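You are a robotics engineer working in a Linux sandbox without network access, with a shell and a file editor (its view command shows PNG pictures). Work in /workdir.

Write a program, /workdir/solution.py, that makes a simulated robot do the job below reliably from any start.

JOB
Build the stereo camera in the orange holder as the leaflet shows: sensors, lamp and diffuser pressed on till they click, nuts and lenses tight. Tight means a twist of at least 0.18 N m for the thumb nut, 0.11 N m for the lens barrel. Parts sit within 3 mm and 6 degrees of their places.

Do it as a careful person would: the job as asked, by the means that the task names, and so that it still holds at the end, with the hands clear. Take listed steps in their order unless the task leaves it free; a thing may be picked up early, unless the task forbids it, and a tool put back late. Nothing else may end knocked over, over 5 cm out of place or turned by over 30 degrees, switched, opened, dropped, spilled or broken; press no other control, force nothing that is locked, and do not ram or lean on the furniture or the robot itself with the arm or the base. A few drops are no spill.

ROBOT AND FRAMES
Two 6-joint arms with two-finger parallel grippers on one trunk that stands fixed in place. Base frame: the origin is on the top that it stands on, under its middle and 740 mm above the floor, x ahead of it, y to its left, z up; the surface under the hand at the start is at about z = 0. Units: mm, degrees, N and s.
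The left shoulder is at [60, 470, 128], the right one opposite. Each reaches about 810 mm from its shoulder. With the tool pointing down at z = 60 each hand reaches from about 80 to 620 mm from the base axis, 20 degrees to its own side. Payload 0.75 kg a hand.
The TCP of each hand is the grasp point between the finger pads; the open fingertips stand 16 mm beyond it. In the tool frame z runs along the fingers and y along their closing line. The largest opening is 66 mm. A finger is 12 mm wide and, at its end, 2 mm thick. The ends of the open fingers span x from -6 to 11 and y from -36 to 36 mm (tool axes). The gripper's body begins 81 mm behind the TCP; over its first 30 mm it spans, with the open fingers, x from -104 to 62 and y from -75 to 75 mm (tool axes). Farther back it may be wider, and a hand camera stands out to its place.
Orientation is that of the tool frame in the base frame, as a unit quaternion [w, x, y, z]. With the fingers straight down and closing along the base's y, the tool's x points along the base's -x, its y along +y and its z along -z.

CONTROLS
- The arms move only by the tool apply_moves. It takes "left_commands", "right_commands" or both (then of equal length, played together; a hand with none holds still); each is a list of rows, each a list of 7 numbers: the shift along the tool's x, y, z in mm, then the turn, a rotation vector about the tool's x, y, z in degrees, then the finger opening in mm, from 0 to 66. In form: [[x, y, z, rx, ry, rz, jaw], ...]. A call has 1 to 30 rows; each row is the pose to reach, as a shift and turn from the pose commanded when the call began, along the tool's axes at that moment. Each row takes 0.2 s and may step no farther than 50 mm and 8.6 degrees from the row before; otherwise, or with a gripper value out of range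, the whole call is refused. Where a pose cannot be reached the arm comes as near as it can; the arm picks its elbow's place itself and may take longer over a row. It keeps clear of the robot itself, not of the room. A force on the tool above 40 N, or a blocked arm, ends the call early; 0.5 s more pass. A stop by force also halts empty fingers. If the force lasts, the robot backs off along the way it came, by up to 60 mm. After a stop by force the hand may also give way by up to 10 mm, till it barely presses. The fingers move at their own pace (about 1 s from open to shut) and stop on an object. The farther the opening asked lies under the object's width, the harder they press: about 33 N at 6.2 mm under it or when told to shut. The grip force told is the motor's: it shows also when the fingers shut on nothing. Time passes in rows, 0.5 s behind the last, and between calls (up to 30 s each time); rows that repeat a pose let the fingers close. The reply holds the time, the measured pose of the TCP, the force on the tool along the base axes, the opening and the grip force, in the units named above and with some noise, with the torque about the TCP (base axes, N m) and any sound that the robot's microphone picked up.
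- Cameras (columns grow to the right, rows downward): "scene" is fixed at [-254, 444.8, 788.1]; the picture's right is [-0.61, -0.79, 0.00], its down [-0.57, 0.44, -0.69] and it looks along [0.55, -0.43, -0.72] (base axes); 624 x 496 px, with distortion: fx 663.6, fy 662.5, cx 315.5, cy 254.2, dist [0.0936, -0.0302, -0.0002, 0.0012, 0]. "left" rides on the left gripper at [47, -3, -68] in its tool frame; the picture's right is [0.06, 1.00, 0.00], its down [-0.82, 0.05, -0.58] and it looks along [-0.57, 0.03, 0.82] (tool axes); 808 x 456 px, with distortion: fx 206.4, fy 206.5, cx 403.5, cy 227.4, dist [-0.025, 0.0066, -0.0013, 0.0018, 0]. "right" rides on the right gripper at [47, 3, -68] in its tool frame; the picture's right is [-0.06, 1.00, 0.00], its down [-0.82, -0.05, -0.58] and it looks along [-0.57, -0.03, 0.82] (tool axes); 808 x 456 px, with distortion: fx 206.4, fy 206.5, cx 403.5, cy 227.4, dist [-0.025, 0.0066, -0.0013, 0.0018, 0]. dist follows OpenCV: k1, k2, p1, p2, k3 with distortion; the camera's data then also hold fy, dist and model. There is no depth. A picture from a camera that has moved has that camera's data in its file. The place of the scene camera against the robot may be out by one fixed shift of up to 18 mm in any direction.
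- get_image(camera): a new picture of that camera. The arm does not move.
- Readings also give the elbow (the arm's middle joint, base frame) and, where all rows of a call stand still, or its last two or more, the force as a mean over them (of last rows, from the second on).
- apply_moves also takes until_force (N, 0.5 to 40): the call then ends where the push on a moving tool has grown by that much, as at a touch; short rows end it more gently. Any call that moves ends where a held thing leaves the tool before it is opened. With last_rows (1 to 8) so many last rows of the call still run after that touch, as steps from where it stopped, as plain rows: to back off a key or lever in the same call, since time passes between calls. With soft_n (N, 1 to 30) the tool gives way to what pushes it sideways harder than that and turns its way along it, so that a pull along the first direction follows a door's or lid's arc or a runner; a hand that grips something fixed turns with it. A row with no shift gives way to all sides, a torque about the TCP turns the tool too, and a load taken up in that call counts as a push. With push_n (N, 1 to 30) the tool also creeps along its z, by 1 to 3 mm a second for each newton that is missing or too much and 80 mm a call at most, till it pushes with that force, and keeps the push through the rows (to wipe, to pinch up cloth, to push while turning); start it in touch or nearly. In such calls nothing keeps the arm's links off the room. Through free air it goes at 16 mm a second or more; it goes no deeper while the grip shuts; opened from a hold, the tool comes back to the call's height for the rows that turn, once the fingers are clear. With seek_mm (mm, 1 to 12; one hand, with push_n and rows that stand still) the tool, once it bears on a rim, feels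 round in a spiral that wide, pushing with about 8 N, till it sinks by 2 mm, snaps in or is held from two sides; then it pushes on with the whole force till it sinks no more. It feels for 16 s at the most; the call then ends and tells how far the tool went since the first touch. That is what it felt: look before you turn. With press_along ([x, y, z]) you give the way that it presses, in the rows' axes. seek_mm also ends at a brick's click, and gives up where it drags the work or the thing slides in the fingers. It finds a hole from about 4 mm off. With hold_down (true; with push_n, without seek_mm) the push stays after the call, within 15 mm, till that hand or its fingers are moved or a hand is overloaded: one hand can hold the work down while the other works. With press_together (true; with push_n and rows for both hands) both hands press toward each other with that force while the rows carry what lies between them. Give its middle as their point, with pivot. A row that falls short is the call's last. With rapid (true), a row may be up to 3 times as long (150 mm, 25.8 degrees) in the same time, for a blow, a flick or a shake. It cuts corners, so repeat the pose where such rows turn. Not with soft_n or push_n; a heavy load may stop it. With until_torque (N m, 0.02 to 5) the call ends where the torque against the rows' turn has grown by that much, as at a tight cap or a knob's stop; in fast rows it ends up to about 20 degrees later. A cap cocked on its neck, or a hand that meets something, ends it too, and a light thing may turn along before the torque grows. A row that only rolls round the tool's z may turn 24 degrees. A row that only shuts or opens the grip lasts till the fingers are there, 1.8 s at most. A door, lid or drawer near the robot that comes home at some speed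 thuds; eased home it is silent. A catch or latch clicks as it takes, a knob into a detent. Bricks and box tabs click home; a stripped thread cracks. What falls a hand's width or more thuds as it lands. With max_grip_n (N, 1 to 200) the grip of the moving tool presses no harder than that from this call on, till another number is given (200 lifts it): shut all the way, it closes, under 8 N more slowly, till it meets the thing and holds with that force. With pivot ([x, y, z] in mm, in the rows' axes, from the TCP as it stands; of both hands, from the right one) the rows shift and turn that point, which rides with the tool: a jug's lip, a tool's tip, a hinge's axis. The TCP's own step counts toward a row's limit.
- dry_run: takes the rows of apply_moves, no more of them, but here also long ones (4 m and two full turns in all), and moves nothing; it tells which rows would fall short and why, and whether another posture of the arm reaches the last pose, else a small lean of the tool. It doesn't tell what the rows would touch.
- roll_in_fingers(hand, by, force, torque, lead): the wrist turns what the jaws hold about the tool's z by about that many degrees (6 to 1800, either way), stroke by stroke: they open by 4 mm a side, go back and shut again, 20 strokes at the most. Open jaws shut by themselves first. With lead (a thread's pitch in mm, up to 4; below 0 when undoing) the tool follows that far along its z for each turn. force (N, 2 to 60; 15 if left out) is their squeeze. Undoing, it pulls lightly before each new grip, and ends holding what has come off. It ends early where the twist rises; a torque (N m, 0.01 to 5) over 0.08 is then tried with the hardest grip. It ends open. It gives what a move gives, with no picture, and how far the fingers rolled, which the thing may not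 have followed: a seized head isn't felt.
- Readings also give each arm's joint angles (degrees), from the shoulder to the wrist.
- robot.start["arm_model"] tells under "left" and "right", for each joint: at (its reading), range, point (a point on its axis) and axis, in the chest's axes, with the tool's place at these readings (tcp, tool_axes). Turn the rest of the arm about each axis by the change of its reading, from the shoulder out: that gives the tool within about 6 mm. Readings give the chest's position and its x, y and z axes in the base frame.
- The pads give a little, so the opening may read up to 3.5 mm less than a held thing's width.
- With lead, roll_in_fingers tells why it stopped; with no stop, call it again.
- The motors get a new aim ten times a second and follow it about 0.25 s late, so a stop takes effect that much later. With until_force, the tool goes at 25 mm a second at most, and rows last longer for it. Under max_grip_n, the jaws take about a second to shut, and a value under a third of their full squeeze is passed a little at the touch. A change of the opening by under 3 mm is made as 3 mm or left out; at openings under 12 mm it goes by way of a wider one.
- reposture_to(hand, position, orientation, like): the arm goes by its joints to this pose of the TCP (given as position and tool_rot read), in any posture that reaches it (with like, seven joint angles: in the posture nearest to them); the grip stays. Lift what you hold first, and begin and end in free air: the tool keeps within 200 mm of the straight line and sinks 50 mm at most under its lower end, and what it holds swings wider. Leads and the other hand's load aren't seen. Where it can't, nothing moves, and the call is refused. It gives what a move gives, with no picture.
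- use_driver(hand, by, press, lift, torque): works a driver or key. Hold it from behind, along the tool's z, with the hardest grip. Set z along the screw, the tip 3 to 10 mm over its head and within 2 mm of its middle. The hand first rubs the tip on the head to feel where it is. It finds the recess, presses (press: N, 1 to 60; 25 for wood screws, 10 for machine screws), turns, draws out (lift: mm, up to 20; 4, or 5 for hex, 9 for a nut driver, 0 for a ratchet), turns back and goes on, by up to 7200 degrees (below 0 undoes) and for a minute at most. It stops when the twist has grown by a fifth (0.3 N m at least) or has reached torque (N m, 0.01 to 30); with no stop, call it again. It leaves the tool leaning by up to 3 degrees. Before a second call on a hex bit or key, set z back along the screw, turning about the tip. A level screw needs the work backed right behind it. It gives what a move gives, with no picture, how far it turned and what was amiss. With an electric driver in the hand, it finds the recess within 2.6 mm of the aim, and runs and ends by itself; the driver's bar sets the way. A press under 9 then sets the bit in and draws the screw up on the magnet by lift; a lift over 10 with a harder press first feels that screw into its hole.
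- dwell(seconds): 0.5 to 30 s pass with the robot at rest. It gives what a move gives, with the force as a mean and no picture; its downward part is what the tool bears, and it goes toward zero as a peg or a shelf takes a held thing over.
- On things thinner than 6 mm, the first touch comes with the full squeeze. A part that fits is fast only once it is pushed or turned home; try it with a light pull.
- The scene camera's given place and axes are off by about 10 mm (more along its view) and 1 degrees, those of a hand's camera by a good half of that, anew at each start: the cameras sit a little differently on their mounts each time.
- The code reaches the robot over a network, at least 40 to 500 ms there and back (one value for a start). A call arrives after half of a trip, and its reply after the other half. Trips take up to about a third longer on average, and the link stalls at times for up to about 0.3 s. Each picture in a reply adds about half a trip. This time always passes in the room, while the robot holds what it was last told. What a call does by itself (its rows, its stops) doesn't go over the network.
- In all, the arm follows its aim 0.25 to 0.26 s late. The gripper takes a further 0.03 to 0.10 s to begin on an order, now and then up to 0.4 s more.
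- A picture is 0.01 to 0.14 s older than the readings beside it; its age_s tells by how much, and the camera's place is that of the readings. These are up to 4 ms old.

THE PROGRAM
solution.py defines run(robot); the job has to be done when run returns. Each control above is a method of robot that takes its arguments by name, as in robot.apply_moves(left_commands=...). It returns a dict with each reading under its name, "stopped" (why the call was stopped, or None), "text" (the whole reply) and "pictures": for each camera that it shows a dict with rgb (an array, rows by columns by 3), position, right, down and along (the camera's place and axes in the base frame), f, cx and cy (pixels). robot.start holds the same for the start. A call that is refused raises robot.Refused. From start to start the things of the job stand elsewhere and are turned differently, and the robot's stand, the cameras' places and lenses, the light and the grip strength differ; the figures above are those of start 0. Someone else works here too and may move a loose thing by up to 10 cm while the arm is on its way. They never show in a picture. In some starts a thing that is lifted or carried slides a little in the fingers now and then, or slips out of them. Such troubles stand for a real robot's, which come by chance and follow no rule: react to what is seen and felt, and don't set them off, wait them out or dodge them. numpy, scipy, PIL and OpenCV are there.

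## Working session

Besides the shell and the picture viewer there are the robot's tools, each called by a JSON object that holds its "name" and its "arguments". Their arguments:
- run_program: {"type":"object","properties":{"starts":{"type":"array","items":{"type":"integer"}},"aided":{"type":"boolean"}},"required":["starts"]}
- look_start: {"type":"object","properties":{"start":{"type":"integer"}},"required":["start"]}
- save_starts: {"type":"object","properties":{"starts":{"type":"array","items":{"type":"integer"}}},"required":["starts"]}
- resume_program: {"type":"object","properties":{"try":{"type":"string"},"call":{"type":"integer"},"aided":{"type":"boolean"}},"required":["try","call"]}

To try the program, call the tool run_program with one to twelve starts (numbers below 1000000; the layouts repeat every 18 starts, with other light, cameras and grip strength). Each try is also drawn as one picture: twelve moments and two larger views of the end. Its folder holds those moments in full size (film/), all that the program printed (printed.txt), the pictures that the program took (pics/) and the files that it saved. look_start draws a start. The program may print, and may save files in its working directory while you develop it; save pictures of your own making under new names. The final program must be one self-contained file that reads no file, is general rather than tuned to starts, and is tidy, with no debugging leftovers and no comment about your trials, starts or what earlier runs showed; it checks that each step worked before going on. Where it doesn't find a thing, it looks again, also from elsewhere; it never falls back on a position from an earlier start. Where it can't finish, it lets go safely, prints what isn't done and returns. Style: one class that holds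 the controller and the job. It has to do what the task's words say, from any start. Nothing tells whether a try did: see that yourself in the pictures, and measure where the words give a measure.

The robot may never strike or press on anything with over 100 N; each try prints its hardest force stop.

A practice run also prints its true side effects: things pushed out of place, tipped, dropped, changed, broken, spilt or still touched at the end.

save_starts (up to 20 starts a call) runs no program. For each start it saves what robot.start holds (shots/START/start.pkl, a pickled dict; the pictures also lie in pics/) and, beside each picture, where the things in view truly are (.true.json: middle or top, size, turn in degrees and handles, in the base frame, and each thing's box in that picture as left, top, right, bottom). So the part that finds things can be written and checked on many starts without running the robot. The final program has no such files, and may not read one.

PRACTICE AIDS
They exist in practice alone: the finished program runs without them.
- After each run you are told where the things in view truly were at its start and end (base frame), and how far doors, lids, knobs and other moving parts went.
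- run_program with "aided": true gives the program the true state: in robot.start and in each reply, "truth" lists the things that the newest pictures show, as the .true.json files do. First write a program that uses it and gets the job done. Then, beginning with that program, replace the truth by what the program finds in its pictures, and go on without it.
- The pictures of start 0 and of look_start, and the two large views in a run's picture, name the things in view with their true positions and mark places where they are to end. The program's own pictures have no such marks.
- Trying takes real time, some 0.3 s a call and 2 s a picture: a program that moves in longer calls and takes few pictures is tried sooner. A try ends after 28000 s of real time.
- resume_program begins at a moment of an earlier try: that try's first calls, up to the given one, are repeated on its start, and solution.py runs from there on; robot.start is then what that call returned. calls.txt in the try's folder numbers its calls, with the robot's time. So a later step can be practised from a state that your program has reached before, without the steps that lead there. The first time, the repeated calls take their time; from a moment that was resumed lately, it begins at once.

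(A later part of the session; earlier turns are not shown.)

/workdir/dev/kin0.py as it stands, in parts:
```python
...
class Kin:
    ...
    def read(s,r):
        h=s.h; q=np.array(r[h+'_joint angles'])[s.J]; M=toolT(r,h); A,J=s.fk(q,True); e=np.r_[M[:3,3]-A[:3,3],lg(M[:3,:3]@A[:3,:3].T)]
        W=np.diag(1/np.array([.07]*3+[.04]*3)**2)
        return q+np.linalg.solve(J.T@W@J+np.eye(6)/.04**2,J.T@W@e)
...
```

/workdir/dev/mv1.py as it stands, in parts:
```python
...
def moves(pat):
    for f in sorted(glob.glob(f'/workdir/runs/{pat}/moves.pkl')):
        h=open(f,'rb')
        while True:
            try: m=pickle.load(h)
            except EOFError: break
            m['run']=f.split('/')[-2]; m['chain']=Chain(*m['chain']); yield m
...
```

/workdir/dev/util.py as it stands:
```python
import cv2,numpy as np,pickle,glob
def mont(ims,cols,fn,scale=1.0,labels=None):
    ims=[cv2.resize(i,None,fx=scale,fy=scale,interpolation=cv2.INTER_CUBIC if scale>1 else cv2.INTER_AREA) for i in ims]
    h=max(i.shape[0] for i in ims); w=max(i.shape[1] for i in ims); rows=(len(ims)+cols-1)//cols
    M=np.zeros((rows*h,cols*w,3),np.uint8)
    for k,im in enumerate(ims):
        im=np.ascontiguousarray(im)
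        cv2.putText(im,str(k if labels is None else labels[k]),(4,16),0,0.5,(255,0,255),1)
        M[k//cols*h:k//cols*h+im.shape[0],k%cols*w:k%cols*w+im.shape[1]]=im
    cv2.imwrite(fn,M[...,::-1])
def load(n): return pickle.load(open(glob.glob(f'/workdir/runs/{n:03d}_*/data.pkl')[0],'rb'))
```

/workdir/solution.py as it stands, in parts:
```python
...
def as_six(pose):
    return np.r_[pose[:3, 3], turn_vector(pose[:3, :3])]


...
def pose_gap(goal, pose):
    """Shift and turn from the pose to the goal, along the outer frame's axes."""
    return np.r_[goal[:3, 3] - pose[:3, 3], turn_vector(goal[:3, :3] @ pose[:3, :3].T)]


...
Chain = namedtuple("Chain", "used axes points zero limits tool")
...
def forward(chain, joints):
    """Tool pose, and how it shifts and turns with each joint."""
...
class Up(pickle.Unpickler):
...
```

```bash
cd /workdir && cat dev/wrap.py; sed -n '291,300p' runs/047_start89/calls.txt | cut -c1-400; sed -n 140,160p runs/047_start89/log.txt | cut -c1-200
```

```text
# ================= development wrapper =================
import pickle, time, os, glob, io, sys
np.set_printoptions(precision=2, suppress=True, linewidth=220)
KINDS = {k.name: k for k in list(globals().values()) if isinstance(k, Kind)}
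class Pk(pickle.Pickler):
    def persistent_id(s, o):
        if isinstance(o, Kind): return ('kind', o.name)
        if isinstance(o, Chain): return ('chain', tuple(o))
        if isinstance(o, Chart): return ('none', 0)
        if isinstance(o, Grip): return ('grip', tuple(o))
        if isinstance(o, Step): return ('step', STEPS.index(o))
class Up(pickle.Unpickler):
    def persistent_load(s, p): return KINDS[p[1]] if p[0] == 'kind' else STEPS[p[1]] if p[0] == 'step' else Chain(*p[1]) if p[0] == 'chain' else Grip(*p[1]) if p[0] == 'grip' else None
class Spy:
    def __init__(s, robot, n=0): s.r = robot; s.n = n; s.start = robot.start; s.Refused = robot.Refused; s.truth = robot.start.get('truth'); s.f = open('log.txt', 'w'); s.t = 0
    def __getattr__(s, name):
        def f(**k):
            r = getattr(s.r, name)(**k); s.n += 1; s.truth = r.get('truth') or s.truth; s.t = r.get('time_s', s.t)
            if name == 'get_image': s.pic = r['pictures'][k['camera']]
            else:
                known = ('position', 'tool_rot', 'wrist_force', 'ft_torque', 'width', 'finger_force', 'joint angles', 'elbow', 'mean force', 'axes', 'time_s', 'stopped', 'text', 'pictures', 'truth', 'z of', 'so far', 'z of', 'travel')
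                ex = {a: b for a, b in r.items() if not a.endswith(known)}
                if [a for a in ex if 'allow' not in a] or r.get('stopped'): s.log('   *', name, (r.get('stopped') or '')[:110], {a: b for a, b in ex.items() if 'stopped' not in a and 'allow' not in a})
            return r
        return f
    def log(s, *a): print(f'{s.n} {s.t:.0f}s', *a, file=s.f, flush=True)
class Dev(CameraBuilder):
    def __init__(s, robot, mark=None):
        if mark:
            s.__dict__.update(Up(open('/workdir/runs/' + mark, 'rb')).load()); s.robot = Spy(robot, s.calls); s.note(robot.start); s.__dict__.setdefault('upset', set()); s.__dict__.setdefault('table', (np.array([-80, -590]), np.array([600, 590])))
        else: CameraBuilder.__init__(s, Spy(robot))
        s.log = s.robot.log; s.records = []
    def mark(s, name):
        s.calls = s.robot.n
        Pk(open(f'{s.robot.n}.pkl', 'wb')).dump({k: v for k, v in s.__dict__.items() if k not in ('robot', 'log', 'records', 'job')}); s.log('MARK', name)
    def fit(s, arm, view, nodes, state, doubt):
        F = CameraBuilder.fit(s, arm, view, nodes, state, doubt); cam = s.locate(arm.camera, F.state)[0]
        if sys._getframe(1).f_code.co_name == 'try_guesses': return F
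        if doubt is not s.doubt and F.overall <= max(s.overall + 0.08, 0.65): return F
        s.overall = F.overall
        s.log('  fit' if doubt is s.doubt else '  LOOSEfit', arm.hand[0], f'{F.overall:.2f}', 'd', pose_gap(s.locate(arm.tool, F.state)[0], s.pose(arm.tool)).round(1), *[f'{n.kind.name[:4]}:{q:.2f}' for n, q in zip(nodes, F.support) if q > 0 or n.carrier is arm.tool])
        e = s.measure(arm, view, nodes, F.state, doubt, 2)
        rec = dict(n=s.robot.n, hand=arm.hand, rgb=np.clip(view.rgb, 0, 255).astype(np.uint8), view=(view.focal, view.centre, view.distortion, np.packbits(view.covered)), joints=arm.joints, tool=s.locate(arm.tool, F.state)[0], cam=cam, sway=F.state[arm.tool.slot],
                   items=[(n.kind.name, inv(cam) @ s.locate(n, F.state)[0], q) for n, q in zip(nodes, F.support)], truth=s.robot.truth,
                   dots=None if e is None else (project(view, e.points), e.sharp & (np.abs(e.distance) < 1)))
        pickle.dump(rec, open(f'fit{s.robot.n:04d}.pkl', 'wb'))
        return F
    def follow(s, arm, path):
        q0, c0, b = arm.joints.copy(), inverse(arm.chain, arm.aim, arm.joints), np.zeros(6)
        r = CameraBuilder.follow(s, arm, path)
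        pickle.dump(dict(n=s.robot.n, hand=arm.hand, q0=q0, c0=c0, bias=b, path=np.array(path), q=arm.joints, c=inverse(arm.chain, arm.aim, arm.joints), ok=r, by=sys._getframe(1).f_code.co_name,
                         held=s.held_by(arm) and s.held_by(arm).kind.name, chain=tuple(arm.chain), F=s.reply[arm.hand+'_wrist_force']), open('moves.pkl', 'ab'))
        return r
    def trace(s, tag, job=None):
        job = job or s.job; s.log('  ', tag, as_six(s.misfit(job)).round(1), s.state_of(job.arm))
    def wiggle_down(s, *a): s.trace('hover'); CameraBuilder.wiggle_down(s, *a); s.trace('wiggled')
    def lower(s, job):
        s.job = job; s.mark('high ' + job.part.kind.name); r = CameraBuilder.lower(s, job); s.trace(f'lowered {r}'); s.truth(job.part.kind.name); return r
    def carry_out(s, step, place):
        s.task = [(t, p) for t in STEPS for p in t.places].index((step, place)); s.mark(f'task {s.task} {step.kind.name}'); return CameraBuilder.carry_out(s, step, place)
    def release(s, job):
        s.trace('release'); r = CameraBuilder.release(s, job); s.truth(job.part.kind.name); return r
    def is_seated(s, job):
        r = CameraBuilder.is_seated(s, job); s.log('  seated', r, job.part.kind.name, round(job.part.support, 2), as_six(s.misfit(job)).round(1)); return r
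    def run_down(s, job):
        s.log('  from tool', (inv(s.pose(job.carrier) @ job.seat) @ s.pose(job.arm.tool))[:3, 3].round(1), s.state_of(job.arm))
        r = CameraBuilder.run_down(s, job); s.log('  stroke', round(r[0]), r[1], s.twist_on(job.arm), 'h', s.misfit(job)[2, 3].round(1), 'tool', (inv(s.pose(job.carrier) @ job.seat) @ s.pose(job.arm.tool))[:3, 3].round(1), s.state_of(job.arm)); return r
    def twist_on(s, arm): return s.reply[arm.hand + '_ft_torque'][2]
    def tighten(s, job):
        s.truth(job.part.kind.name); a = s.room_to_roll(job.arm); h = s.misfit(job)[2, 3].round(1); t = (inv(s.pose(job.carrier) @ job.seat) @ s.pose(job.arm.tool))[:3, 3].round(1)
        r = CameraBuilder.tighten(s, job); s.log('  tighten', r, 'by', round(a - s.room_to_roll(job.arm)), s.twist_on(job.arm), 'h', h, 'tool', t, s.state_of(job.arm)); return r
    def truth(s, name): s.robot.truth and s.log('   truth', *[f"{t['centre'][:2]}z{t['foot_top_z'][0]} {t['yaw']} t{t['tilt']}".replace('.0', '') for t in s.robot.truth if name in t['name']])
    def check_hold(s, arm, part):
        h = s.hold_of(arm, part); b = part.base; s.quiet = 0; r = CameraBuilder.check_hold(s, arm, part)
        if part.base is not b or not r: s.log('  SLID', r, pose_gap(s.hold_of(arm, part), h).round(1), 'w', arm.width)
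        return r
    def state_of(s, arm):
        r = s.reply; h = arm.hand
        return f"F{np.array(r[h+'_wrist_force']).round()} w{arm.width} g{r[h+'_finger_force']}"
def traced(name):
    def f(s, *a, **k):
        r = getattr(CameraBuilder, name)(s, *a, **k); arm = a[0] if a and hasattr(a[0], 'hand') else None; ex = []
        for x in a[1:] if arm else a:
            if isinstance(x, np.ndarray) and x.shape == (4, 4) and arm: ex += [x[:3, 3].round(), 'gap', pose_gap(x, s.pose(arm.tool)).round(1)]
            elif isinstance(x, (Job, Step)): pass
            elif isinstance(x, Grip): ex += [f'grip{x.width}/{len(x.leans)}']
            elif hasattr(x, 'kind'): ex += [x.kind.name, None if x.base is None else as_six(inv(s.pose(x.carrier)) @ s.pose(x) if x.carrier is None or s.is_built(x) else inv(s.pose(x)) @ s.pose(x.carrier) @ np.diag([-1, 1, -1, 1])).round(1)]
            elif isinstance(x, Kind): ex += [x.name]
            elif isinstance(x, (int, float)): ex += [round(x, 1)]
        s.log(name, arm.hand[0] if arm else '', *ex, '->', r if isinstance(r, (bool, np.bool_, type(None), float, str, int)) else '.', s.state_of(arm) if arm and name not in ('travel', 'inspect') else ''); return r
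    setattr(Dev, name, f)
for name in 'travel orient inspect pick survey install bring_near put_down leave_behind lay press level screw bear_down'.split():
    if hasattr(CameraBuilder, name): traced(name)
291 542.5 s apply_moves
292 542.5 s get_image
293 545.3 s apply_moves
294 545.4 s get_image
295 547.2 s apply_moves
296 549.4 s apply_moves
297 550.6 s apply_moves
298 551.8 s apply_moves
299 555.0 s apply_moves
300 557.2 s apply_moves
108 210s travel r [ 594. -336.  170.] gap [-1.2  1.5 -0.6 -0.1 -0.2  0.1] -> True 
109 210s   fit r 0.94 d [ 0.2 -1.4 -0.1  0.5  0.3  0.3] hold:0.86 hous:1.00 boar:0.76 sens:0.50 cove:0.98
109 210s inspect r cover [ 592.7 -331.5   -0.    -0.     0.    94.6] -> True 
110 213s travel r [ 592. -328.   57.] gap [ 0.7  0.2  2.5  0.1 -0.  -0.2] -> True 
111 213s   fit r 0.92 d [ 2.   0.9  0.2  0.4  0.  -0.1] cove:0.92
116 223s pick r cover [ 2.8  0.  23.1 -0.  -0.1 -0. ] grip54/9 -> True F[-3. -1. -3.] w53.7 g32.7
118 236s travel r [182.  61.  58.] gap [ 0.7  1.3  2.   0.4 -0.1 -0. ] -> True 
119 236s   fit r 0.88 d [-2.8  2.5 -0.2  0.2  0.1  0.3] hold:1.00 hous:0.53 boar:1.00 cove:0.89
122 242s bear_down r 4 -> 13.6 F[-0. -3. -2.] w53.7 g32.9
124 246s leave_behind r -> None F[-0. -2. -0.] w65.8 g0.0
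124 246s put_down r -> None F[-0. -2. -0.] w65.8 g0.0
124 246s bring_near  cover [177.8  61.1   0.    0.    0.   30.4] -> None 
125 251s travel r [ 230. -400.  190.] gap [-1.1 -0.5  0.7  0.4 -0.  -0.1] -> True 
125 251s orient l -> None F[ 1. -1.  1.] w34.3 g0.0
126 256s travel l [163.  61. 170.] gap [-1.6  0.1 -0.4  0.1  0.1  0.1] -> True 
127 256s   fit l 0.93 d [-0.1 -0.1  0.3  0.   0.1 -0. ] hold:0.95 hous:0.81 boar:0.90 sens:1.00 sens:0.98 cove:0.99
127 256s inspect l cover [181.2  62.4  -0.   -0.    0.   29.8] -> True 
128 260s travel l [184.  64.  57.] gap [ 0.2  0.7 -1.8  0.2 -0.   0.1] -> True 
129 260s   fit l 0.89 d [-0.2 -0.2  0.3  0.1  0.1 -0. ] hold:1.00 hous:0.26 boar:1.00 sens:0.75 cove:0.93
132 267s pick l cover [ 3.  -0.  22.6  0.  -0.   0. ] grip54/1 -> True F[ 0. -3. -2.] w53.5 g33.0
133 267s   fit l 0.85 d [ 0. -0. -0.  0.  0. -0.] hold:0.97 hous:0.33 boar:1.00 cove:0.89
```

```bash
cd /workdir && cat src/a_geometry.py; cat dev/exp22.py; cat dev/marks.txt; ls runs/047_start89 | grep -v fit | head -40
```

```text
"""Builds the stereo camera in the orange holder, in the order of the leaflet.

Units are mm, degrees, N and s. Poses are 4 x 4 matrices; a part's frame lies in the middle of its
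underside, with x along its length.
"""
import itertools
from collections import namedtuple
from types import SimpleNamespace

import cv2
import numpy as np
from numpy.linalg import inv, norm
from scipy.linalg import block_diag
from scipy.spatial import ConvexHull
from scipy.spatial.transform import Rotation

RAD = np.pi / 180
HANDS = ("left", "right")


# ---------------------------------------------------------------------------------------- geometry

def turn(vector):
    """Rotation matrix of a rotation vector."""
    return cv2.Rodrigues(np.array(vector, float) * RAD)[0]


def turn_vector(rotation):
    return Rotation.from_matrix(rotation).as_rotvec(degrees=True)


def frame(rotation=np.eye(3), place=(0, 0, 0)):
    pose = np.eye(4)
    pose[:3, :3], pose[:3, 3] = rotation, place
    return pose


def as_pose(six):
    """Pose of a shift followed by a rotation vector."""
    return frame(turn(six[3:]), six[:3])


def as_six(pose):
    return np.r_[pose[:3, 3], turn_vector(pose[:3, :3])]


def upright(x=0.0, y=0.0, z=0.0, yaw=0.0):
    return as_pose([x, y, z, 0, 0, yaw])


def leaning(angle):
    """The turn that leans what is upright toward x."""
    return as_pose([0, 0, 0, 0, angle, 0])


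def pointing_down(x=0.0, y=0.0, z=0.0, yaw=0.0):
    """Tool pose with the fingers down and the camera looking along the yaw."""
    return upright(x, y, z, yaw) @ np.diag([-1.0, 1, -1, 1])


def raised(pose, height):
    return upright(z=height) @ pose


def mapped(pose, points):
    return points @ pose[:3, :3].T + pose[:3, 3]


def pose_gap(goal, pose):
    """Shift and turn from the pose to the goal, along the outer frame's axes."""
    return np.r_[goal[:3, 3] - pose[:3, 3], turn_vector(goal[:3, :3] @ pose[:3, :3].T)]


def between(first, second, share):
    gap = pose_gap(second, first) * share
    return frame(turn(gap[3:]) @ first[:3, :3], first[:3, 3] + gap[:3])


def yaw_of(pose):
    return np.arctan2(-pose[0, 1], pose[1, 1]) / RAD


def bearing(vector):
    return np.arctan2(vector[1], vector[0]) / RAD


def tilt_of(pose):
    return np.arccos(np.clip(pose[2, 2], -1, 1)) / RAD


def wrapped(angle, period=360.0):
    return (angle + period / 2) % period - period / 2


def nearest_rotation(matrix):
    left, _, right = np.linalg.svd(matrix)
    return left @ right


# -------------------------------------------------------------------------------------- kinematics

LEAST_BEND = 21

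Chain = namedtuple("Chain", "used axes points zero limits tool")


def make_chain(model, chest):
    """The six moving joints of an arm model, in the base frame."""
    used = [j for j, (low, high) in enumerate(model["range"]) if high > low]
    axes = np.array(model["axis"], float)[used]
    tool = frame(nearest_rotation(np.array(model["tool_axes"]).T), np.array(model["tcp"]) + chest)
    return Chain(used, axes / norm(axes, axis=1)[:, None], np.array(model["point"])[used] + chest,
                 np.array(model["at"])[used], np.array(model["range"])[used], tool)


def forward(chain, joints):
    """Tool pose, and how it shifts and turns with each joint."""
    pose, axes, points = np.eye(4), [], []
    for axis, point, angle in zip(chain.axes, chain.points, joints - chain.zero):
        axes.append(pose[:3, :3] @ axis)
        points.append(mapped(pose, point))
        rotation = turn(axis * angle)
        pose = pose @ frame(rotation, point - rotation @ point)
    pose = pose @ chain.tool
    return pose, np.hstack([np.cross(axes, pose[:3, 3] - points) * RAD, axes]).T


def inverse(chain, goal, joints):
    """Joint angles near the given ones that reach the goal, or None."""
    joints = np.array(joints, float)
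    for _ in range(25):
        pose, jacobian = forward(chain, joints)
        gap = pose_gap(goal, pose)
        if np.abs(gap).max() < 2e-3:
            return joints
        step = np.linalg.solve(jacobian.T @ jacobian + 1e-4 * np.eye(6), jacobian.T @ gap)
        joints += step * min(1, 25 / np.abs(step).max())
        joints[2] = max(joints[2], 15)
    return None


def reach(chain, goal):
    """Joint angles within the limits that reach the goal with elbow and wrist bent, or None."""
    foot, joints = chain.points[0], chain.zero.copy()
    swing = wrapped(bearing(goal[:3, 3] - foot) - bearing(chain.tool[:3, 3] - foot))
    joints[0] += swing * chain.axes[0, 2]
    joints[5] = wrapped(joints[5] + (yaw_of(goal) - yaw_of(chain.tool) - swing) * chain.axes[5, 2])
    joints = inverse(chain, goal, joints)
    if joints is None or min(joints[2], joints[4]) < LEAST_BEND:
        return None
    return joints if np.all((joints > chain.limits[:, 0] + 6) & (joints < chain.limits[:, 1] - 6)) else None


def radius_of(chain, pose):
    return norm((pose[:3, 3] - chain.points[0])[:2])


def shoulder_room(chain, joints):
    """How far the gripper's flanks and the wrist are from meeting the arm's own shoulder."""
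    pose = forward(chain, joints)[0]
    flanks = mapped(pose, np.array([[0, 33, -60], [0, -33, -60], [-10, 0, -230]]))
    return norm((flanks - chain.points[0])[:, :2], axis=1).min() - (163 if pose[2, 3] < 110 else 90)


def droop(chain, joints):
    """How far the arm's weight turns each joint beyond its command."""
    return np.array([0, 0.0034 * (radius_of(chain, forward(chain, joints)[0]) - 65), 0.35, 0, 0, 0])


def stickiness(chain, joints):
    """How far each joint trails its command for friction."""
    return np.array([0.14, 0.2 + 0.002 * radius_of(chain, forward(chain, joints)[0]), 0.44, 0.25, 0.25, 0.25])


def read_joints(chain, reply, hand):
    """Joint angles that agree best with both the read angles and the read pose of the tool."""
    joints = np.array(reply[hand + "_joint angles"], float)[chain.used]
    w, x, y, z = reply[hand + "_tool_rot"]
    pose, jacobian = forward(chain, joints)
    gap = pose_gap(frame(Rotation.from_quat([x, y, z, w]).as_matrix(), reply[hand + "_position"]), pose)
    weighted = jacobian.T * [0.3, 0.3, 0.3, 1, 1, 1]
    return joints + np.linalg.solve(weighted @ jacobian + np.eye(6), weighted @ gap)


def joint_path(chain, corners):
    """Joint angles for each row of a way through the corners, slow near each of them."""
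    path = []
    for start, end in zip(corners, corners[1:]):
        shift = norm(pose_gap(forward(chain, end)[0], forward(chain, start)[0])[:3])
        roll = abs(end[5] - start[5]) + abs(end[0] - start[0])
        if max(shift, roll) > 1:
            count = int(max(shift / 30, roll / 6.5)) + 2
            shares = np.arange(1, count + 1) / count
            path += [start + (end - start) * (share - np.sin(2 * np.pi * share) / 20) for share in shares]
    return path or [corners[-1]]


def in_rows(start, aims):
    """The commanded poses, with more between them where a step would be too long for one row."""
    rows = []
    for last, aim in zip([start, *aims], aims):
        gap = pose_gap(aim, last)
        count = int(max(norm(gap[:3]) / 48, norm(gap[3:]) / 8.3)) + 1
        rows += [between(last, aim, k / count) for k in range(1, count + 1)]
    return rows


def clearance(obstacles, points):
    """A lower bound on the distance from the points to convex obstacles, each given by its face planes."""
    return min((points @ planes[:, :3].T + planes[:, 3]).max(1).min() for planes in obstacles)
def run(robot):
    import traceback
    MARKS = {k: v for k, v in (l.split() for l in open('/workdir/dev/marks.txt'))}
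    c = Dev(robot, MARKS[os.getcwd().split('start')[-1]])
    for a in c.arms: a.grip = getattr(a, 'grip', None)
    try:
        for step, place in [(t, p) for t in STEPS for p in t.places][c.task:c.task + int(MARKS.get('n', 99))]:
            if not c.carry_out(step, place): break
        c.stand_clear(); c.log('END', c.faults)
    except Exception: c.log('CRASH', traceback.format_exc()[-1500:]); print('DEV CRASH')
14 033_start14/169.pkl
15 033_start15/166.pkl
65 033_start65/270.pkl
102.pkl
135.pkl
14.pkl
147.pkl
166.pkl
228.pkl
26.pkl
38.pkl
48.pkl
60.pkl
70.pkl
80.pkl
90.pkl
calls.txt
film
film.png
log.txt
moves.pkl
pics
printed.txt
solution.py
```

```bash
cd /workdir && python3 - <<'E'
import pickle,sys,numpy as np
np.set_printoptions(precision=2,suppress=True,linewidth=200)
src=open('solution.py').read().split('# ================= development')[0]
exec(src)
f=open('runs/047_start89/moves.pkl','rb'); M=[]
while True:
    try: M.append(pickle.load(f))
    except EOFError: break
for m in M:
    if 228<=m['n']<=300 or 147<=m['n']<=152:
        ch=Chain(*m['chain']); g=forward(ch,m['path'][-1])[0]; p=forward(ch,m['q'])[0]
        print(m['n'],m['hand'][0],m['by'],'goal',g[:3,3].round(1),'gap',pose_gap(g,p).round(1),'F',m['F'],'q',m['q'].round(0))
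E
sed -n '/^228 /,/^260 /p' runs/047_start89/log.txt | cut -c1-200
```

```text
148 l travel goal [239.8  -9.5 116.3] gap [-1.5 -0.   1.   0.2 -0.1 -0.1] F [0.9, -3.2, -0.6] q [ 67.  33.  63.   5.  84. 130.]
150 l travel goal [249.1   5.8  44.3] gap [-1.2  0.9 -0.9  0.1  0.1 -0. ] F [3.1, -7.6, 0.6] q [ 66.  34.  75.   5.  71. 118.]
152 l travel goal [236.6  -7.8 116.3] gap [-0.8  1.  -0.3  0.  -0.1 -0.1] F [2.2, -4.2, 0.2] q [ 68.  33.  64.   5.  84. 120.]
230 l travel goal [228.1 389.3 190.4] gap [-1.1  1.1  0.8 -0.1 -0.1 -0.1] F [2.3, -1.3, 0.2] q [ 21. -33. 127.   5.  86.  24.]
231 r travel goal [295.1 -76.  126.1] gap [-0.3  0.   0.2  0.1  0.2 -0. ] F [-3.3, -5.2, -2.7] q [59. 21. 81.  1. 77. 59.]
233 r travel goal [311.5 -75.6  54.8] gap [-0.6 -0.7 -0.4  0.   0.1  0.1] F [0.7, 2.5, -0.6] q [57. 27. 86.  1. 66. 56.]
235 r nudge goal [311.9 -74.7  55.2] gap [-1.  -0.8 -0.1 -0.1  0.3  0. ] F [1.6, 1.3, -1.0] q [57. 27. 86.  1. 66. 53.]
236 r glide goal [312.  -74.8  31.7] gap [-0.3  1.2 -0.1  0.2 -0.1  0. ] F [-0.8, -1.2, -0.4] q [57. 28. 88.  2. 63. 53.]
237 r nudge goal [312.  -74.8  31.2] gap [-0.7  0.1 -0.3 -0.1  0.1  0. ] F [-1.9, -4.4, -0.8] q [57. 28. 88.  2. 62. 53.]
240 r glide goal [313.  -75.2 101.9] gap [-0.4  1.2  0.4  0.   0.2  0.2] F [-0.7, -3.1, -3.1] q [57. 23. 82.  1. 73. 53.]
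241 r travel goal [293.4 -75.9 126.8] gap [-0.9 -0.5  0.4  0.1  0.   0.1] F [1.1, 0.9, -1.5] q [59. 21. 81.  2. 77. 55.]
243 r travel goal [311.4 -74.9  55. ] gap [-0.1 -1.5 -0.8  0.1  0.1 -0. ] F [2.5, 4.3, 0.3] q [57. 27. 85.  2. 67. 47.]
245 r nudge goal [311.4 -75.1  55.2] gap [-0.1  0.2  0.7  0.2 -0.1  0. ] F [-2.3, -2.6, -2.3] q [57. 27. 86.  2. 67. 49.]
246 r glide goal [311.6 -75.1  31.7] gap [ 0.4  0.  -0.7  0.1 -0.   0. ] F [2.5, 5.6, 0.5] q [57. 28. 88.  2. 63. 49.]
249 r glide goal [310.3 -74.6 101.9] gap [-0.1 -0.5 -0.7 -0.1  0.2  0.1] F [4.2, 6.9, 1.8] q [57. 23. 81.  1. 74. 50.]
250 r travel goal [293.1 -77.4 126.8] gap [-0.1  0.2  1.4 -0.   0.2  0. ] F [-0.6, 0.7, -0.8] q [59. 20. 82.  1. 77. 51.]
252 r travel goal [311.5 -74.7  55.1] gap [ 0.   1.   0.4 -0.   0.1 -0. ] F [-2.4, -4.4, -1.8] q [57. 26. 86.  2. 66. 46.]
254 r nudge goal [311.3 -74.6  55.1] gap [-1.1 -0.1  0.4  0.2  0.1 -0.1] F [0.6, 2.6, -0.9] q [57. 27. 86.  1. 67. 43.]
255 r glide goal [311.4 -74.7  31.6] gap [-0.4  0.7 -0.4  0.1  0.1 -0.1] F [-0.8, -1.9, -2.7] q [57. 28. 88.  2. 63. 43.]
258 r glide goal [311.1 -75.  101.8] gap [-0.3 -0.5  0.8  0.2  0.  -0. ] F [-2.0, -2.5, -1.9] q [57. 24. 81.  2. 74. 43.]
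259 r travel goal [293.3 -78.9 126.7] gap [-0.3 -0.3  0.  -0.1  0.2  0.1] F [0.1, -0.2, -0.5] q [58. 20. 82.  2. 77. 45.]
261 r travel goal [311.2 -75.   55.1] gap [-0.2  0.9  0.5  0.  -0.1  0.1] F [-2.6, -4.3, -2.2] q [57. 27. 86.  2. 66. 40.]
263 r nudge goal [310.9 -74.7  55.1] gap [-1.2 -0.8 -1.9 -0.2  0.1 -0.2] F [-1.0, -1.2, -1.2] q [57. 26. 86.  2. 67. 33.]
264 r glide goal [311.1 -74.7  31.6] gap [-1.  -0.8 -0.2 -0.   0.1  0.1] F [3.3, 5.0, 0.6] q [57. 29. 87.  2. 63. 34.]
265 r nudge goal [311.1 -74.7  31.1] gap [-1.  -1.  -0.7 -0.1  0.1  0.1] F [3.9, 5.9, 0.3] q [57. 29. 87.  2. 63. 34.]
266 r nudge goal [310.4 -75.4  30.6] gap [-1.1  0.1  0.9  0.1  0.2  0.1] F [1.5, 2.1, -1.6] q [57. 29. 88.  1. 63. 34.]
267 r nudge goal [310.5 -74.1  32.1] gap [-0.   1.1  1.1  0.2 -0.1  0.2] F [-3.0, -2.5, -2.2] q [57. 28. 88.  2. 63. 34.]
270 r glide goal [309.9 -74.7 101.8] gap [ 0.2  0.4  0.  -0.   0.1  0.3] F [0.7, 0.6, -1.9] q [57. 23. 82.  2. 74. 34.]
271 r travel goal [293.8 -81.6 126.7] gap [ 1.   0.8  1.   0.2 -0.   0. ] F [-1.3, -0.8, -2.5] q [58. 20. 83.  2. 77. 36.]
273 r travel goal [310.9 -75.8  55. ] gap [-0.7 -0.2 -0.5 -0.2 -0.1  0.3] F [1.0, 0.6, -1.3] q [57. 26. 86.  2. 66. 45.]
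275 r nudge goal [311.3 -74.8  55.2] gap [-0.3  0.5 -1.6  0.1  0.2  0. ] F [1.2, 1.4, -0.1] q [57. 26. 86.  1. 67. 41.]
276 r glide goal [311.5 -74.8  31.7] gap [0.6 1.2 0.5 0.2 0.  0. ] F [-0.7, -1.1, -1.8] q [57. 28. 88.  1. 63. 41.]
277 r nudge goal [311.5 -74.8  31.2] gap [-0.2 -0.3 -0.2 -0.1  0.1 -0. ] F [-0.7, -0.3, -1.9] q [57. 28. 88.  2. 63. 41.]
280 r glide goal [311.5 -74.4 102. ] gap [ 0.1  0.9 -0.1 -0.   0.1  0. ] F [0.3, 0.9, -0.9] q [57. 23. 82.  1. 74. 41.]
281 r travel goal [293.4 -79.8 126.8] gap [ 0.4 -0.1 -0.8 -0.   0.1  0. ] F [1.5, 3.4, 0.9] q [59. 20. 82.  1. 77. 43.]
283 r travel goal [311.5 -75.6  55.2] gap [ 0.1 -0.4  1.6  0.  -0.2  0.1] F [1.2, 1.3, -1.2] q [57. 27. 86.  2. 66. 53.]
285 r nudge goal [311.8 -74.8  55.4] gap [-0.8 -0.   0.2  0.   0.2  0.1] F [0.2, -0.7, -1.1] q [57. 27. 86.  2. 66. 46.]
286 r glide goal [312.  -74.8  32. ] gap [ 0.2  0.6 -1.1  0.   0.   0.1] F [-3.8, -7.1, -1.7] q [57. 28. 88.  2. 63. 46.]
287 r nudge goal [312.  -74.8  31.5] gap [-0.1 -0.1 -0.9  0.1 -0.1 -0.2] F [-4.5, -5.5, -1.7] q [57. 28. 88.  2. 63. 45.]
290 r glide goal [312.1 -74.7 102.2] gap [-0.  -0.2  1.  -0.  -0.   0.1] F [1.2, 2.1, -0.6] q [57. 24. 81.  2. 74. 46.]
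291 r travel goal [293.5 -78.5 127.1] gap [-1.1 -0.1  1.4  0.   0.1  0.1] F [3.3, 2.7, -0.2] q [58. 20. 82.  2. 77. 47.]
293 r travel goal [311.5 -75.   55.2] gap [ 0.3  0.2  0.8  0.1  0.1 -0.2] F [2.6, 3.6, 0.0] q [57. 27. 86.  2. 66. 42.]
295 r nudge goal [311.4 -75.   55.4] gap [0.2 1.1 0.9 0.2 0.  0.1] F [-2.2, -2.7, -0.9] q [57. 26. 86.  1. 66. 38.]
296 r glide goal [311.6 -74.9  31.9] gap [-0.7 -0.3 -0.7  0.   0.1  0.1] F [-1.0, -1.7, -1.1] q [57. 28. 88.  1. 63. 38.]
299 r glide goal [311.4 -74.7 102.1] gap [-0.1 -0.1 -0.3 -0.1  0.   0.1] F [1.4, 0.8, 0.0] q [57. 24. 81.  2. 74. 39.]
300 r travel goal [293.7 -80.8 127. ] gap [ 0.3 -0.4  0.1  0.1  0.   0.1] F [1.6, 3.9, 1.6] q [58. 20. 83.  1. 77. 40.]
228 435s   fit l 0.88 d [-0.   0.1 -0.2  0.1 -0.  -0. ] hold:0.94 hous:0.55 cove:0.87 nut:0.98
228 435s   seated True nut 0.98 [ 0.4  0.1  1.4 -0.   0.4  0.1]
228 435s   seated True nut 0.98 [ 0.4  0.1  1.4 -0.   0.4  0.1]
228 435s   seated True nut 0.98 [ 0.4  0.1  1.4 -0.   0.4  0.1]
228 435s    truth [314, -81]z0 106 t0 [391, 112]z45 -37 t0
228 435s install l nut [82.1  0.4 23.2 -0.  -0.  60.1] cover [-0.4  0.2 13.9 -0.   0.  -0.5] [82.  0. 23.] gap [-307.  -114.1  -89.     4.7 -178.9    2.1] -> True F[ 6. -7.  1.] w37.4 g0.1
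228 435s MARK task 6 nut
230 441s travel l [230. 400. 190.] gap [-1.1  1.1  0.8 -0.1 -0.1 -0. ] -> True 
230 441s orient r -> None F[-0. -0.  0.] w65.8 g0.1
231 445s travel r [297. -78. 115.] gap [-0.3  0.   0.2  0.   0.2 -0. ] -> True 
232 445s   fit r 0.87 d [ 0.  -0.6 -0.3 -0.2  0.  -0. ] hold:0.86 hous:0.86 cove:0.83 nut:0.93
232 445s inspect r nut [310.3 -78.4   0.   -0.    0.  136. ] -> True 
233 447s travel r [313. -78.  43.] gap [-0.6 -0.7 -0.4  0.   0.1  0.1] -> True 
234 447s   fit r 0.77 d [-0.2 -0.9 -0.4 -0.2  0.  -0. ] hold:0.82 hous:0.69 cove:0.43 nut:0.91
240 458s pick r nut [310.4 -78.5   0.   -0.   -0.  139.2] grip24.5/1 -> False F[-1. -3. -3.] w37.0 g0.2
240 458s orient r -> None F[-1. -3. -3.] w37.0 g0.2
241 461s travel r [295. -80. 115.] gap [-0.9 -0.5  0.4  0.1  0.   0.1] -> True 
242 461s   fit r 0.91 d [ 0.6  0.3  0.   0.1 -0.1  0.1] hold:1.00 hous:0.80 cove:0.79 nut:0.98
242 461s inspect r nut [310.5 -78.7   0.    0.   -0.   39.7] -> True 
243 463s travel r [313. -78.  43.] gap [-0.2 -1.5 -0.9  0.1  0.1 -0. ] -> True 
244 463s   fit r 0.81 d [-0.1  0.  -0.3  0.   0.  -0. ] hold:0.93 hous:0.56 cove:0.61 nut:0.91
249 473s pick r nut [310.4 -78.7   0.    0.   -0.   37.6] grip24.5/1 -> False F[4. 7. 2.] w37.0 g0.1
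249 473s orient r -> None F[4. 7. 2.] w37.0 g0.1
250 475s travel r [296. -81. 115.] gap [-0.1  0.2  1.4 -0.   0.2  0. ] -> True 
251 475s   fit r 0.85 d [ 0.1 -0.2 -0.1 -0.  -0.1 -0. ] hold:1.00 hous:0.85 cove:0.64 nut:0.93
251 475s inspect r nut [310.7 -78.7   0.    0.   -0.   55.9] -> True 
252 477s travel r [314. -78.  43.] gap [ 0.   1.   0.4 -0.   0.1 -0. ] -> True 
253 477s   fit r 0.77 d [ 0.1  0.  -0.1 -0.   0.   0. ] hold:0.94 hous:0.48 cove:0.54 nut:0.88
258 487s pick r nut [310.5 -78.7  -0.    0.   -0.   58.9] grip24.5/1 -> False F[-2. -2. -2.] w37.0 g0.1
258 487s orient r -> None F[-2. -2. -2.] w37.0 g0.1
259 489s travel r [296. -82. 115.] gap [-0.3 -0.3  0.  -0.1  0.2  0.1] -> True 
260 489s   fit r 0.85 d [ 0.2  0.2 -0.   0.1 -0.   0. ] hold:1.00 hous:0.66 cove:0.75 nut:0.95
```

```bash
cd /workdir && cat dev/show.py | head -40; python3 dev/show.py 047_start89 200,100,408,356 1.3 3 232 234 294 && cat runs/047_start89/log.txt | grep -n "hous.*install\|install.*hous" | cut -c1-250
```

```text
import sys,pickle,glob,cv2,numpy as np
from util import mont
# show.py run x0,y0,w,h zoom cols n1 n2 ...
d=glob.glob(f'/workdir/runs/{sys.argv[1]}*')[0]; x,y,w,h=map(int,sys.argv[2].split(',')); z=float(sys.argv[3]); ims=[]; L=[]
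for n in sys.argv[5:]:
    dd=d
    if ':' in n: dd=glob.glob(f'/workdir/runs/{n.split(":")[0]}*')[0]; n=n.split(':')[1]
    r=pickle.load(open(f'{dd}/fit{int(n.rstrip("r")):04d}.pkl','rb')); im=cv2.resize(r['rgb'][y:y+h,x:x+w],None,fx=z,fy=z,interpolation=cv2.INTER_CUBIC)
    if r['dots'] and not n.endswith('r'):
        for u,g in zip(*r['dots']): cv2.circle(im,tuple(np.round((u-[x,y])*z+(z-1)/2).astype(int)),1,(0,255,0) if g else (255,0,255),-1)
    ims.append(im); L.append(n)
mont(ims,int(sys.argv[4]),'/workdir/v/a.png',labels=L)
42:38 77s install l housing [ 0.8  0.5  8.  -0.  -0.   0.1] holder [388.1  32.7   0.    0.   -0.   89.8] [0. 0. 8.] gap [-388.2  -30.5  -84.   127.3  126.1    1.7] -> True F[ 7. -8.  2.] w65.8 g0.1
70:60 119s install l board [-0.6  0.5 16.  -0.  -0.  -0. ] housing [ 0.9  0.4  7.9 -0.   0.  -0.1] [ 0.  0. 16.] gap [-390.9  -33.4  -78.2   -0.2 -178.7    1.1] -> True F[-3.  5. -2.] w37.0 g0.0
179:147 291s install l cover [ 0.7  0.2 14.3 -0.   0.  -0.1] housing [-0.9 -0.8  7.9  0.   0.  -0.1] [ 0.  0. 14.] gap [-387.5  -34.6  -75.5  126.4 -126.9   -1.5] -> True F[ 7. -8.  2.] w66.0 g0.1
```

View /workdir/v/a.png

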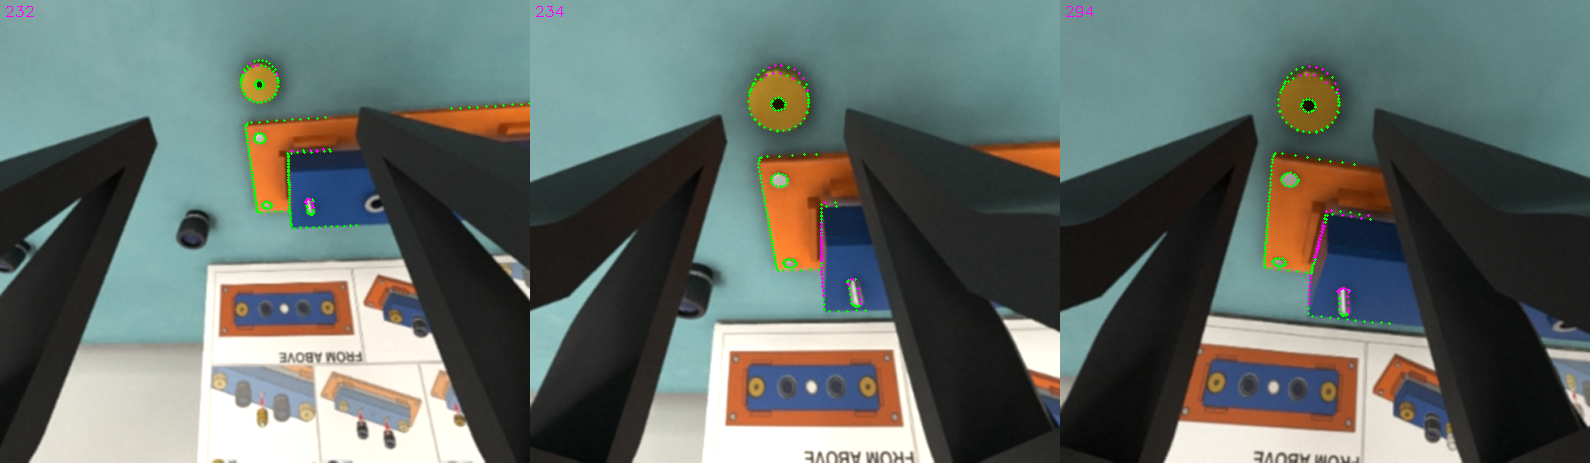

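```bash
cd /workdir && cat dev/lib.py | head -50; grep -n "def fit_mount" -A42 src/c_vision.py; cat > /tmp/m.py <<'E'
import sys,glob
sys.path.insert(0,'/workdir')
exec(open('/workdir/solution.py').read())
for d in sorted(glob.glob('/workdir/runs/047_*')):
    ms=sorted(glob.glob(d+'/[0-9]*.pkl'),key=lambda p:int(p.split('/')[-1][:-4]))
    D=Up(open(ms[-1],'rb')).load()
    for a in D['arms']:
        print(d[-8:],a.hand[0],'mount',as_six(a.camera.base).round(1),'d',D['state'][a.camera.slot].round(1),'arm',D['state'][a.slot].round(1))
E
python3 /tmp/m.py
```

```text
import sys,glob,pickle,time,json
sys.path.insert(0,'/workdir/dev')
from util import mont,load
exec(compile(''.join(open(f).read() for f in sorted(glob.glob('/workdir/src/[a-z]_*.py'))),'src','exec'))
np.set_printoptions(precision=2,suppress=True,linewidth=200)
NAMES={'camera housing':HOUSING,'camera board':BOARD,'camera cover':COVER,'image sensor':SENSOR,'thumb nut':NUT,'lens barrel':LENS,'fill lamp':LAMP,'lamp diffuser':DIFFUSER,'camera leaflet':LEAFLET}
def rd(r,h):
    w,x,y,z=r[h+'_tool_rot']; return frame(Rotation.from_quat([x,y,z,w]).as_matrix(),r[h+'_position'])
def overlay(c,arm,view,nodes,state,z=2):
    e=c.measure(arm,view,nodes,state,c.doubt,2); im=cv2.resize(np.clip(view.rgb,0,255).astype(np.uint8),None,fx=z,fy=z,interpolation=cv2.INTER_CUBIC)
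    if e is not None:
        for u,g in zip(project(view,e.points),e.sharp&(np.abs(e.distance)<1)): cv2.circle(im,tuple(np.round(u*z+(z-1)/2).astype(int)),1,(0,255,0) if g else (255,0,255),-1)
    return im
def saved(f):
    p=json.load(open(f[:-4]+'.json')); p['rgb']=np.ascontiguousarray(cv2.imread(f)[...,::-1]); return p
91:def fit_mount(shots, given):
92-    """The camera's true pose on the hand, from the fingers' edges in views with the given openings."""
93-    def contrast(shift):
94-        total = 0
95-        for darkness, view, points, across in coarse:
96-            pixels = project(view, points[None] - shift[:, None])
97-            total += (sample(darkness, pixels - 3 * across) - sample(darkness, pixels + 3 * across)).mean(1)
98-        return total
99-
100-    coarse = []
101-    for view, width in shots:
102-        points, normals = finger_outline(width, given)
103-        darkness = cv2.GaussianBlur(np.clip((110 - view.rgb.max(2)) / 40, 0, 1), (0, 0), 1.5)
104-        coarse.append((darkness, view, points, normals[:, :2] / norm(normals[:, :2], axis=1, keepdims=True)))
105-    shifts = np.mgrid[-12:12.1:1.5, -12:12.1:1.5, -27:27.1:3].reshape(3, -1).T
106-    error = np.r_[shifts[contrast(shifts).argmax()], 0, 0, 0]
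107-    firmness = np.diag(1 / np.array([8, 8, 15, 0.6, 0.6, 0.6]) ** 2)
108-    for reach in (10, 8, 6, 4, 3, 2, 2):
109-        matrix, pull = firmness.copy(), -firmness @ error
110-        for view, width in shots:
111-            points, normals = finger_outline(width, given @ as_pose(error))
112-            distance, strength = find_edges(view, points, normals, np.tile(DARK, (len(points), 1)), reach)
113-            rates = -edge_rates(points, edge_slopes(view, points, normals))
114-            weight = trust(distance, max(0.4, reach / 3)) * (strength > 10)
115-            matrix += rates.T @ (rates * weight[:, None])
116-            pull += rates.T @ (weight * distance)
117-        error += np.linalg.solve(matrix, pull)
118-    return given @ as_pose(error)
119-
120-
121-def colour_classes(rgb):
122-    hue, saturation, value = cv2.split(cv2.cvtColor(np.maximum(rgb, 0) / 255, cv2.COLOR_RGB2HSV))
123-
124-    def band(low, high, least):
125-        return ((hue - low) % 360 < high - low) & (saturation > least) & (value > 0.16)
126-
127-    table = band(152, 198, 0.13) & (saturation < 0.5) & (value > 0.22)
128-    grey = ~table & (saturation < 0.17)
129-    yellow = band(34, 75, 0.22)
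130-    return dict(table=table, red=band(-20, 13, 0.35), orange=band(13, 34, 0.35), yellow=yellow,
131-                gleaming=yellow | (grey | band(20, 90, 0.1)) & (value > 0.78),
132-                green=band(75, 150, 0.16), blue=band(203, 240, 0.35) & (value > 0.25),
133-                dark=~table & (value < 0.4) | (grey | band(200, 260, 0.1)) & (value < 0.62),
start100 l mount [ 52.3  -7.6 -69.7 -28.5 -25.7  83.6] d [ 0.  -0.1 -0.2  0.  -0.1 -0. ] arm [ 0.5  0.2 -0.  -1.9  0.1  5.8  0.5 -0.6 -0.3]
start100 r mount [ 51.7   5.2 -66.1 -26.8 -28.1  90.8] d [-0.1 -0.1 -0.1  0.1  0.1  0. ] arm [ 0.4  0.2 -0.1 -1.2 -0.2 -3.9 -0.4  0.6  0.2]
_start89 l mount [ 41.7  -4.2 -67.6 -27.8 -26.4  83.8] d [ 0.2  0.1  0.1  0.2 -0.1 -0.1] arm [ 1.5  0.2 -0.2 -4.5  0.  -1.5 -2.5  0.9  0.3]
_start89 r mount [ 44.9  11.6 -72.5 -26.6 -28.4  91.2] d [-0.5 -0.   0.1 -0.4 -0.7 -0.1] arm [  0.6   0.5  -0.8  -1.6   1.3   0.5   2.4  -1.4 -11.1]
_start90 l mount [ 64.1 -11.7 -72.7 -28.2 -26.1  83.4] d [ 0.  -0.1 -0.1  0.1 -0.1 -0. ] arm [ 0.3 -0.1 -0.2 -1.1  0.3  2.  -1.9  1.2 -0.9]
_start90 r mount [ 45.5   3.2 -67.5 -27.  -28.4  90.8] d [ 0.  -0.2 -0.2 -0.   0.   0. ] arm [-1.   0.3 -0.4  3.   1.5 -2.6  1.9 -1.4 -0.2]
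_start91 l mount [ 47.7   0.4 -67.3 -28.6 -26.6  83.8] d [ 0.3 -0.2 -0.1 -0.1 -0.2 -0.1] arm [ 0.   0.1 -0.  -0.  -2.2 -1.4 -1.4  1.7  0.3]
_start91 r mount [ 50.2   0.6 -66.1 -26.8 -28.1  90.7] d [ 0.1  0.1 -0.  -0.   0.1  0. ] arm [-0.2 -0.   0.1  0.8 -1.1  1.8  1.3 -1.5  0.9]
_start92 l mount [ 46.2  -5.5 -60.7 -28.  -26.3  83. ] d [ 0.2 -0.1 -0.3  0.  -0.2 -0.1] arm [-1.1 -0.2 -0.7  4.1 -0.2 -0.6  2.1  1.8 -1.6]
_start92 r mount [ 50.5   5.1 -69.2 -26.6 -28.9  90. ] d [-0.  -0.1 -0.3 -0.   0.1  0. ] arm [-0.3  0.2 -0.6 -0.3 -0.2  0.7 -1.7 -1.4 -1.4]
_start93 l mount [ 47.8  -5.8 -75.4 -28.2 -26.3  83.7] d [ 0.1 -0.1 -0.3  0.  -0.1 -0.1] arm [-0.1 -0.1 -0.1  0.1 -0.2  0.1  0.2  0.7 -0.8]
_start93 r mount [ 45.2   7.4 -62.7 -26.6 -29.3  90.1] d [-0.1 -0.1 -0.   0.   0.1  0. ] arm [ 0.  -0.1 -0.1  0.  -0.3  0.1  0.2 -0.5 -0.6]
_start94 l mount [ 42.3  -1.5 -61.8 -28.8 -26.   83.8] d [ 0.1  0.  -0.1  0.  -0.1 -0. ] arm [ 0.6  0.1 -0.  -2.6 -0.5 -2.4 -2.2 -0.5 -0.4]
_start94 r mount [ 55.3  -2.9 -65.2 -27.2 -28.9  90.5] d [-0.  -0.  -0.4 -0.   0.1  0. ] arm [ 0.1 -0.   0.3  0.2 -0.6  1.1  2.4  0.3  0.3]
_start95 l mount [ 42.3  -9.  -67.6 -28.  -25.9  83.5] d [ 0.2 -0.1 -0.3 -0.  -0.1 -0.1] arm [ 0.6  0.1 -0.4 -2.9  0.  -0.9 -0.5 -0.9 -1.2]
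_start95 r mount [ 42.4   3.5 -61.6 -27.1 -28.4  90.6] d [-0.  -0.  -0.1  0.   0.1  0. ] arm [ 0.1 -0.   0.2 -0.  -1.2  0.6  0.7  0.6  0.7]
_start96 l mount [ 47.1  -1.7 -68.8 -28.6 -26.   83.3] d [ 0.2 -0.1 -0.3 -0.  -0.1 -0.1] arm [-0.6 -0.1  0.1  2.5  1.6  1.5  2.4  1.4 -0.6]
_start96 r mount [ 50.9   4.9 -61.6 -26.  -29.   90.9] d [ 0.  -0.1 -0.4 -0.   0.  -0. ] arm [ 0.3  0.2  0.2 -1.2  0.4  0.3 -2.  -1.2  0.9]
_start97 l mount [ 46.6   2.3 -66.7 -28.6 -26.2  83.8] d [ 0.2 -0.1 -0.5 -0.1 -0.1 -0.1] arm [-0.6  0.2 -0.3 -0.4  2.4 -1.5  1.5  2.2 -0.7]
_start97 r mount [ 43.1   1.4 -69.  -27.2 -29.1  90.1] d [-0. -0.  0. -0.  0.  0.] arm [-0.   0.2 -0.3  3.  -2.   1.2 -1.  -2.9  1. ]
_start98 l mount [ 48.3  -3.6 -60.9 -28.4 -26.5  83.3] d [ 0.2 -0.2 -0.4 -0.1 -0.1 -0.1] arm [-0.5 -0.2  0.2  2.   1.8 -0.9  2.6  0.8 -0.4]
_start98 r mount [ 47.4   1.8 -70.1 -26.7 -28.5  90.2] d [-0.1 -0.  -0.4 -0.   0.1  0.1] arm [ 0.7  0.5  0.1 -2.4  1.   0.4 -2.  -0.8  2.2]
_start99 l mount [ 43.3  -3.8 -62.3 -28.  -25.7  83.7] d [ 0.2 -0.2 -0.2 -0.  -0.2 -0.1] arm [-0.8 -0.6 -0.4  1.9  1.8 -0.8  1.2  2.9 -3.3]
_start99 r mount [ 49.7   4.  -71.7 -26.4 -29.5  89.6] d [ 0.  -0.  -0.  -0.   0.1  0. ] arm [-1.1  0.3 -0.9  2.9  1.2 -1.1 -1.1 -3.2 -0.6]
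```

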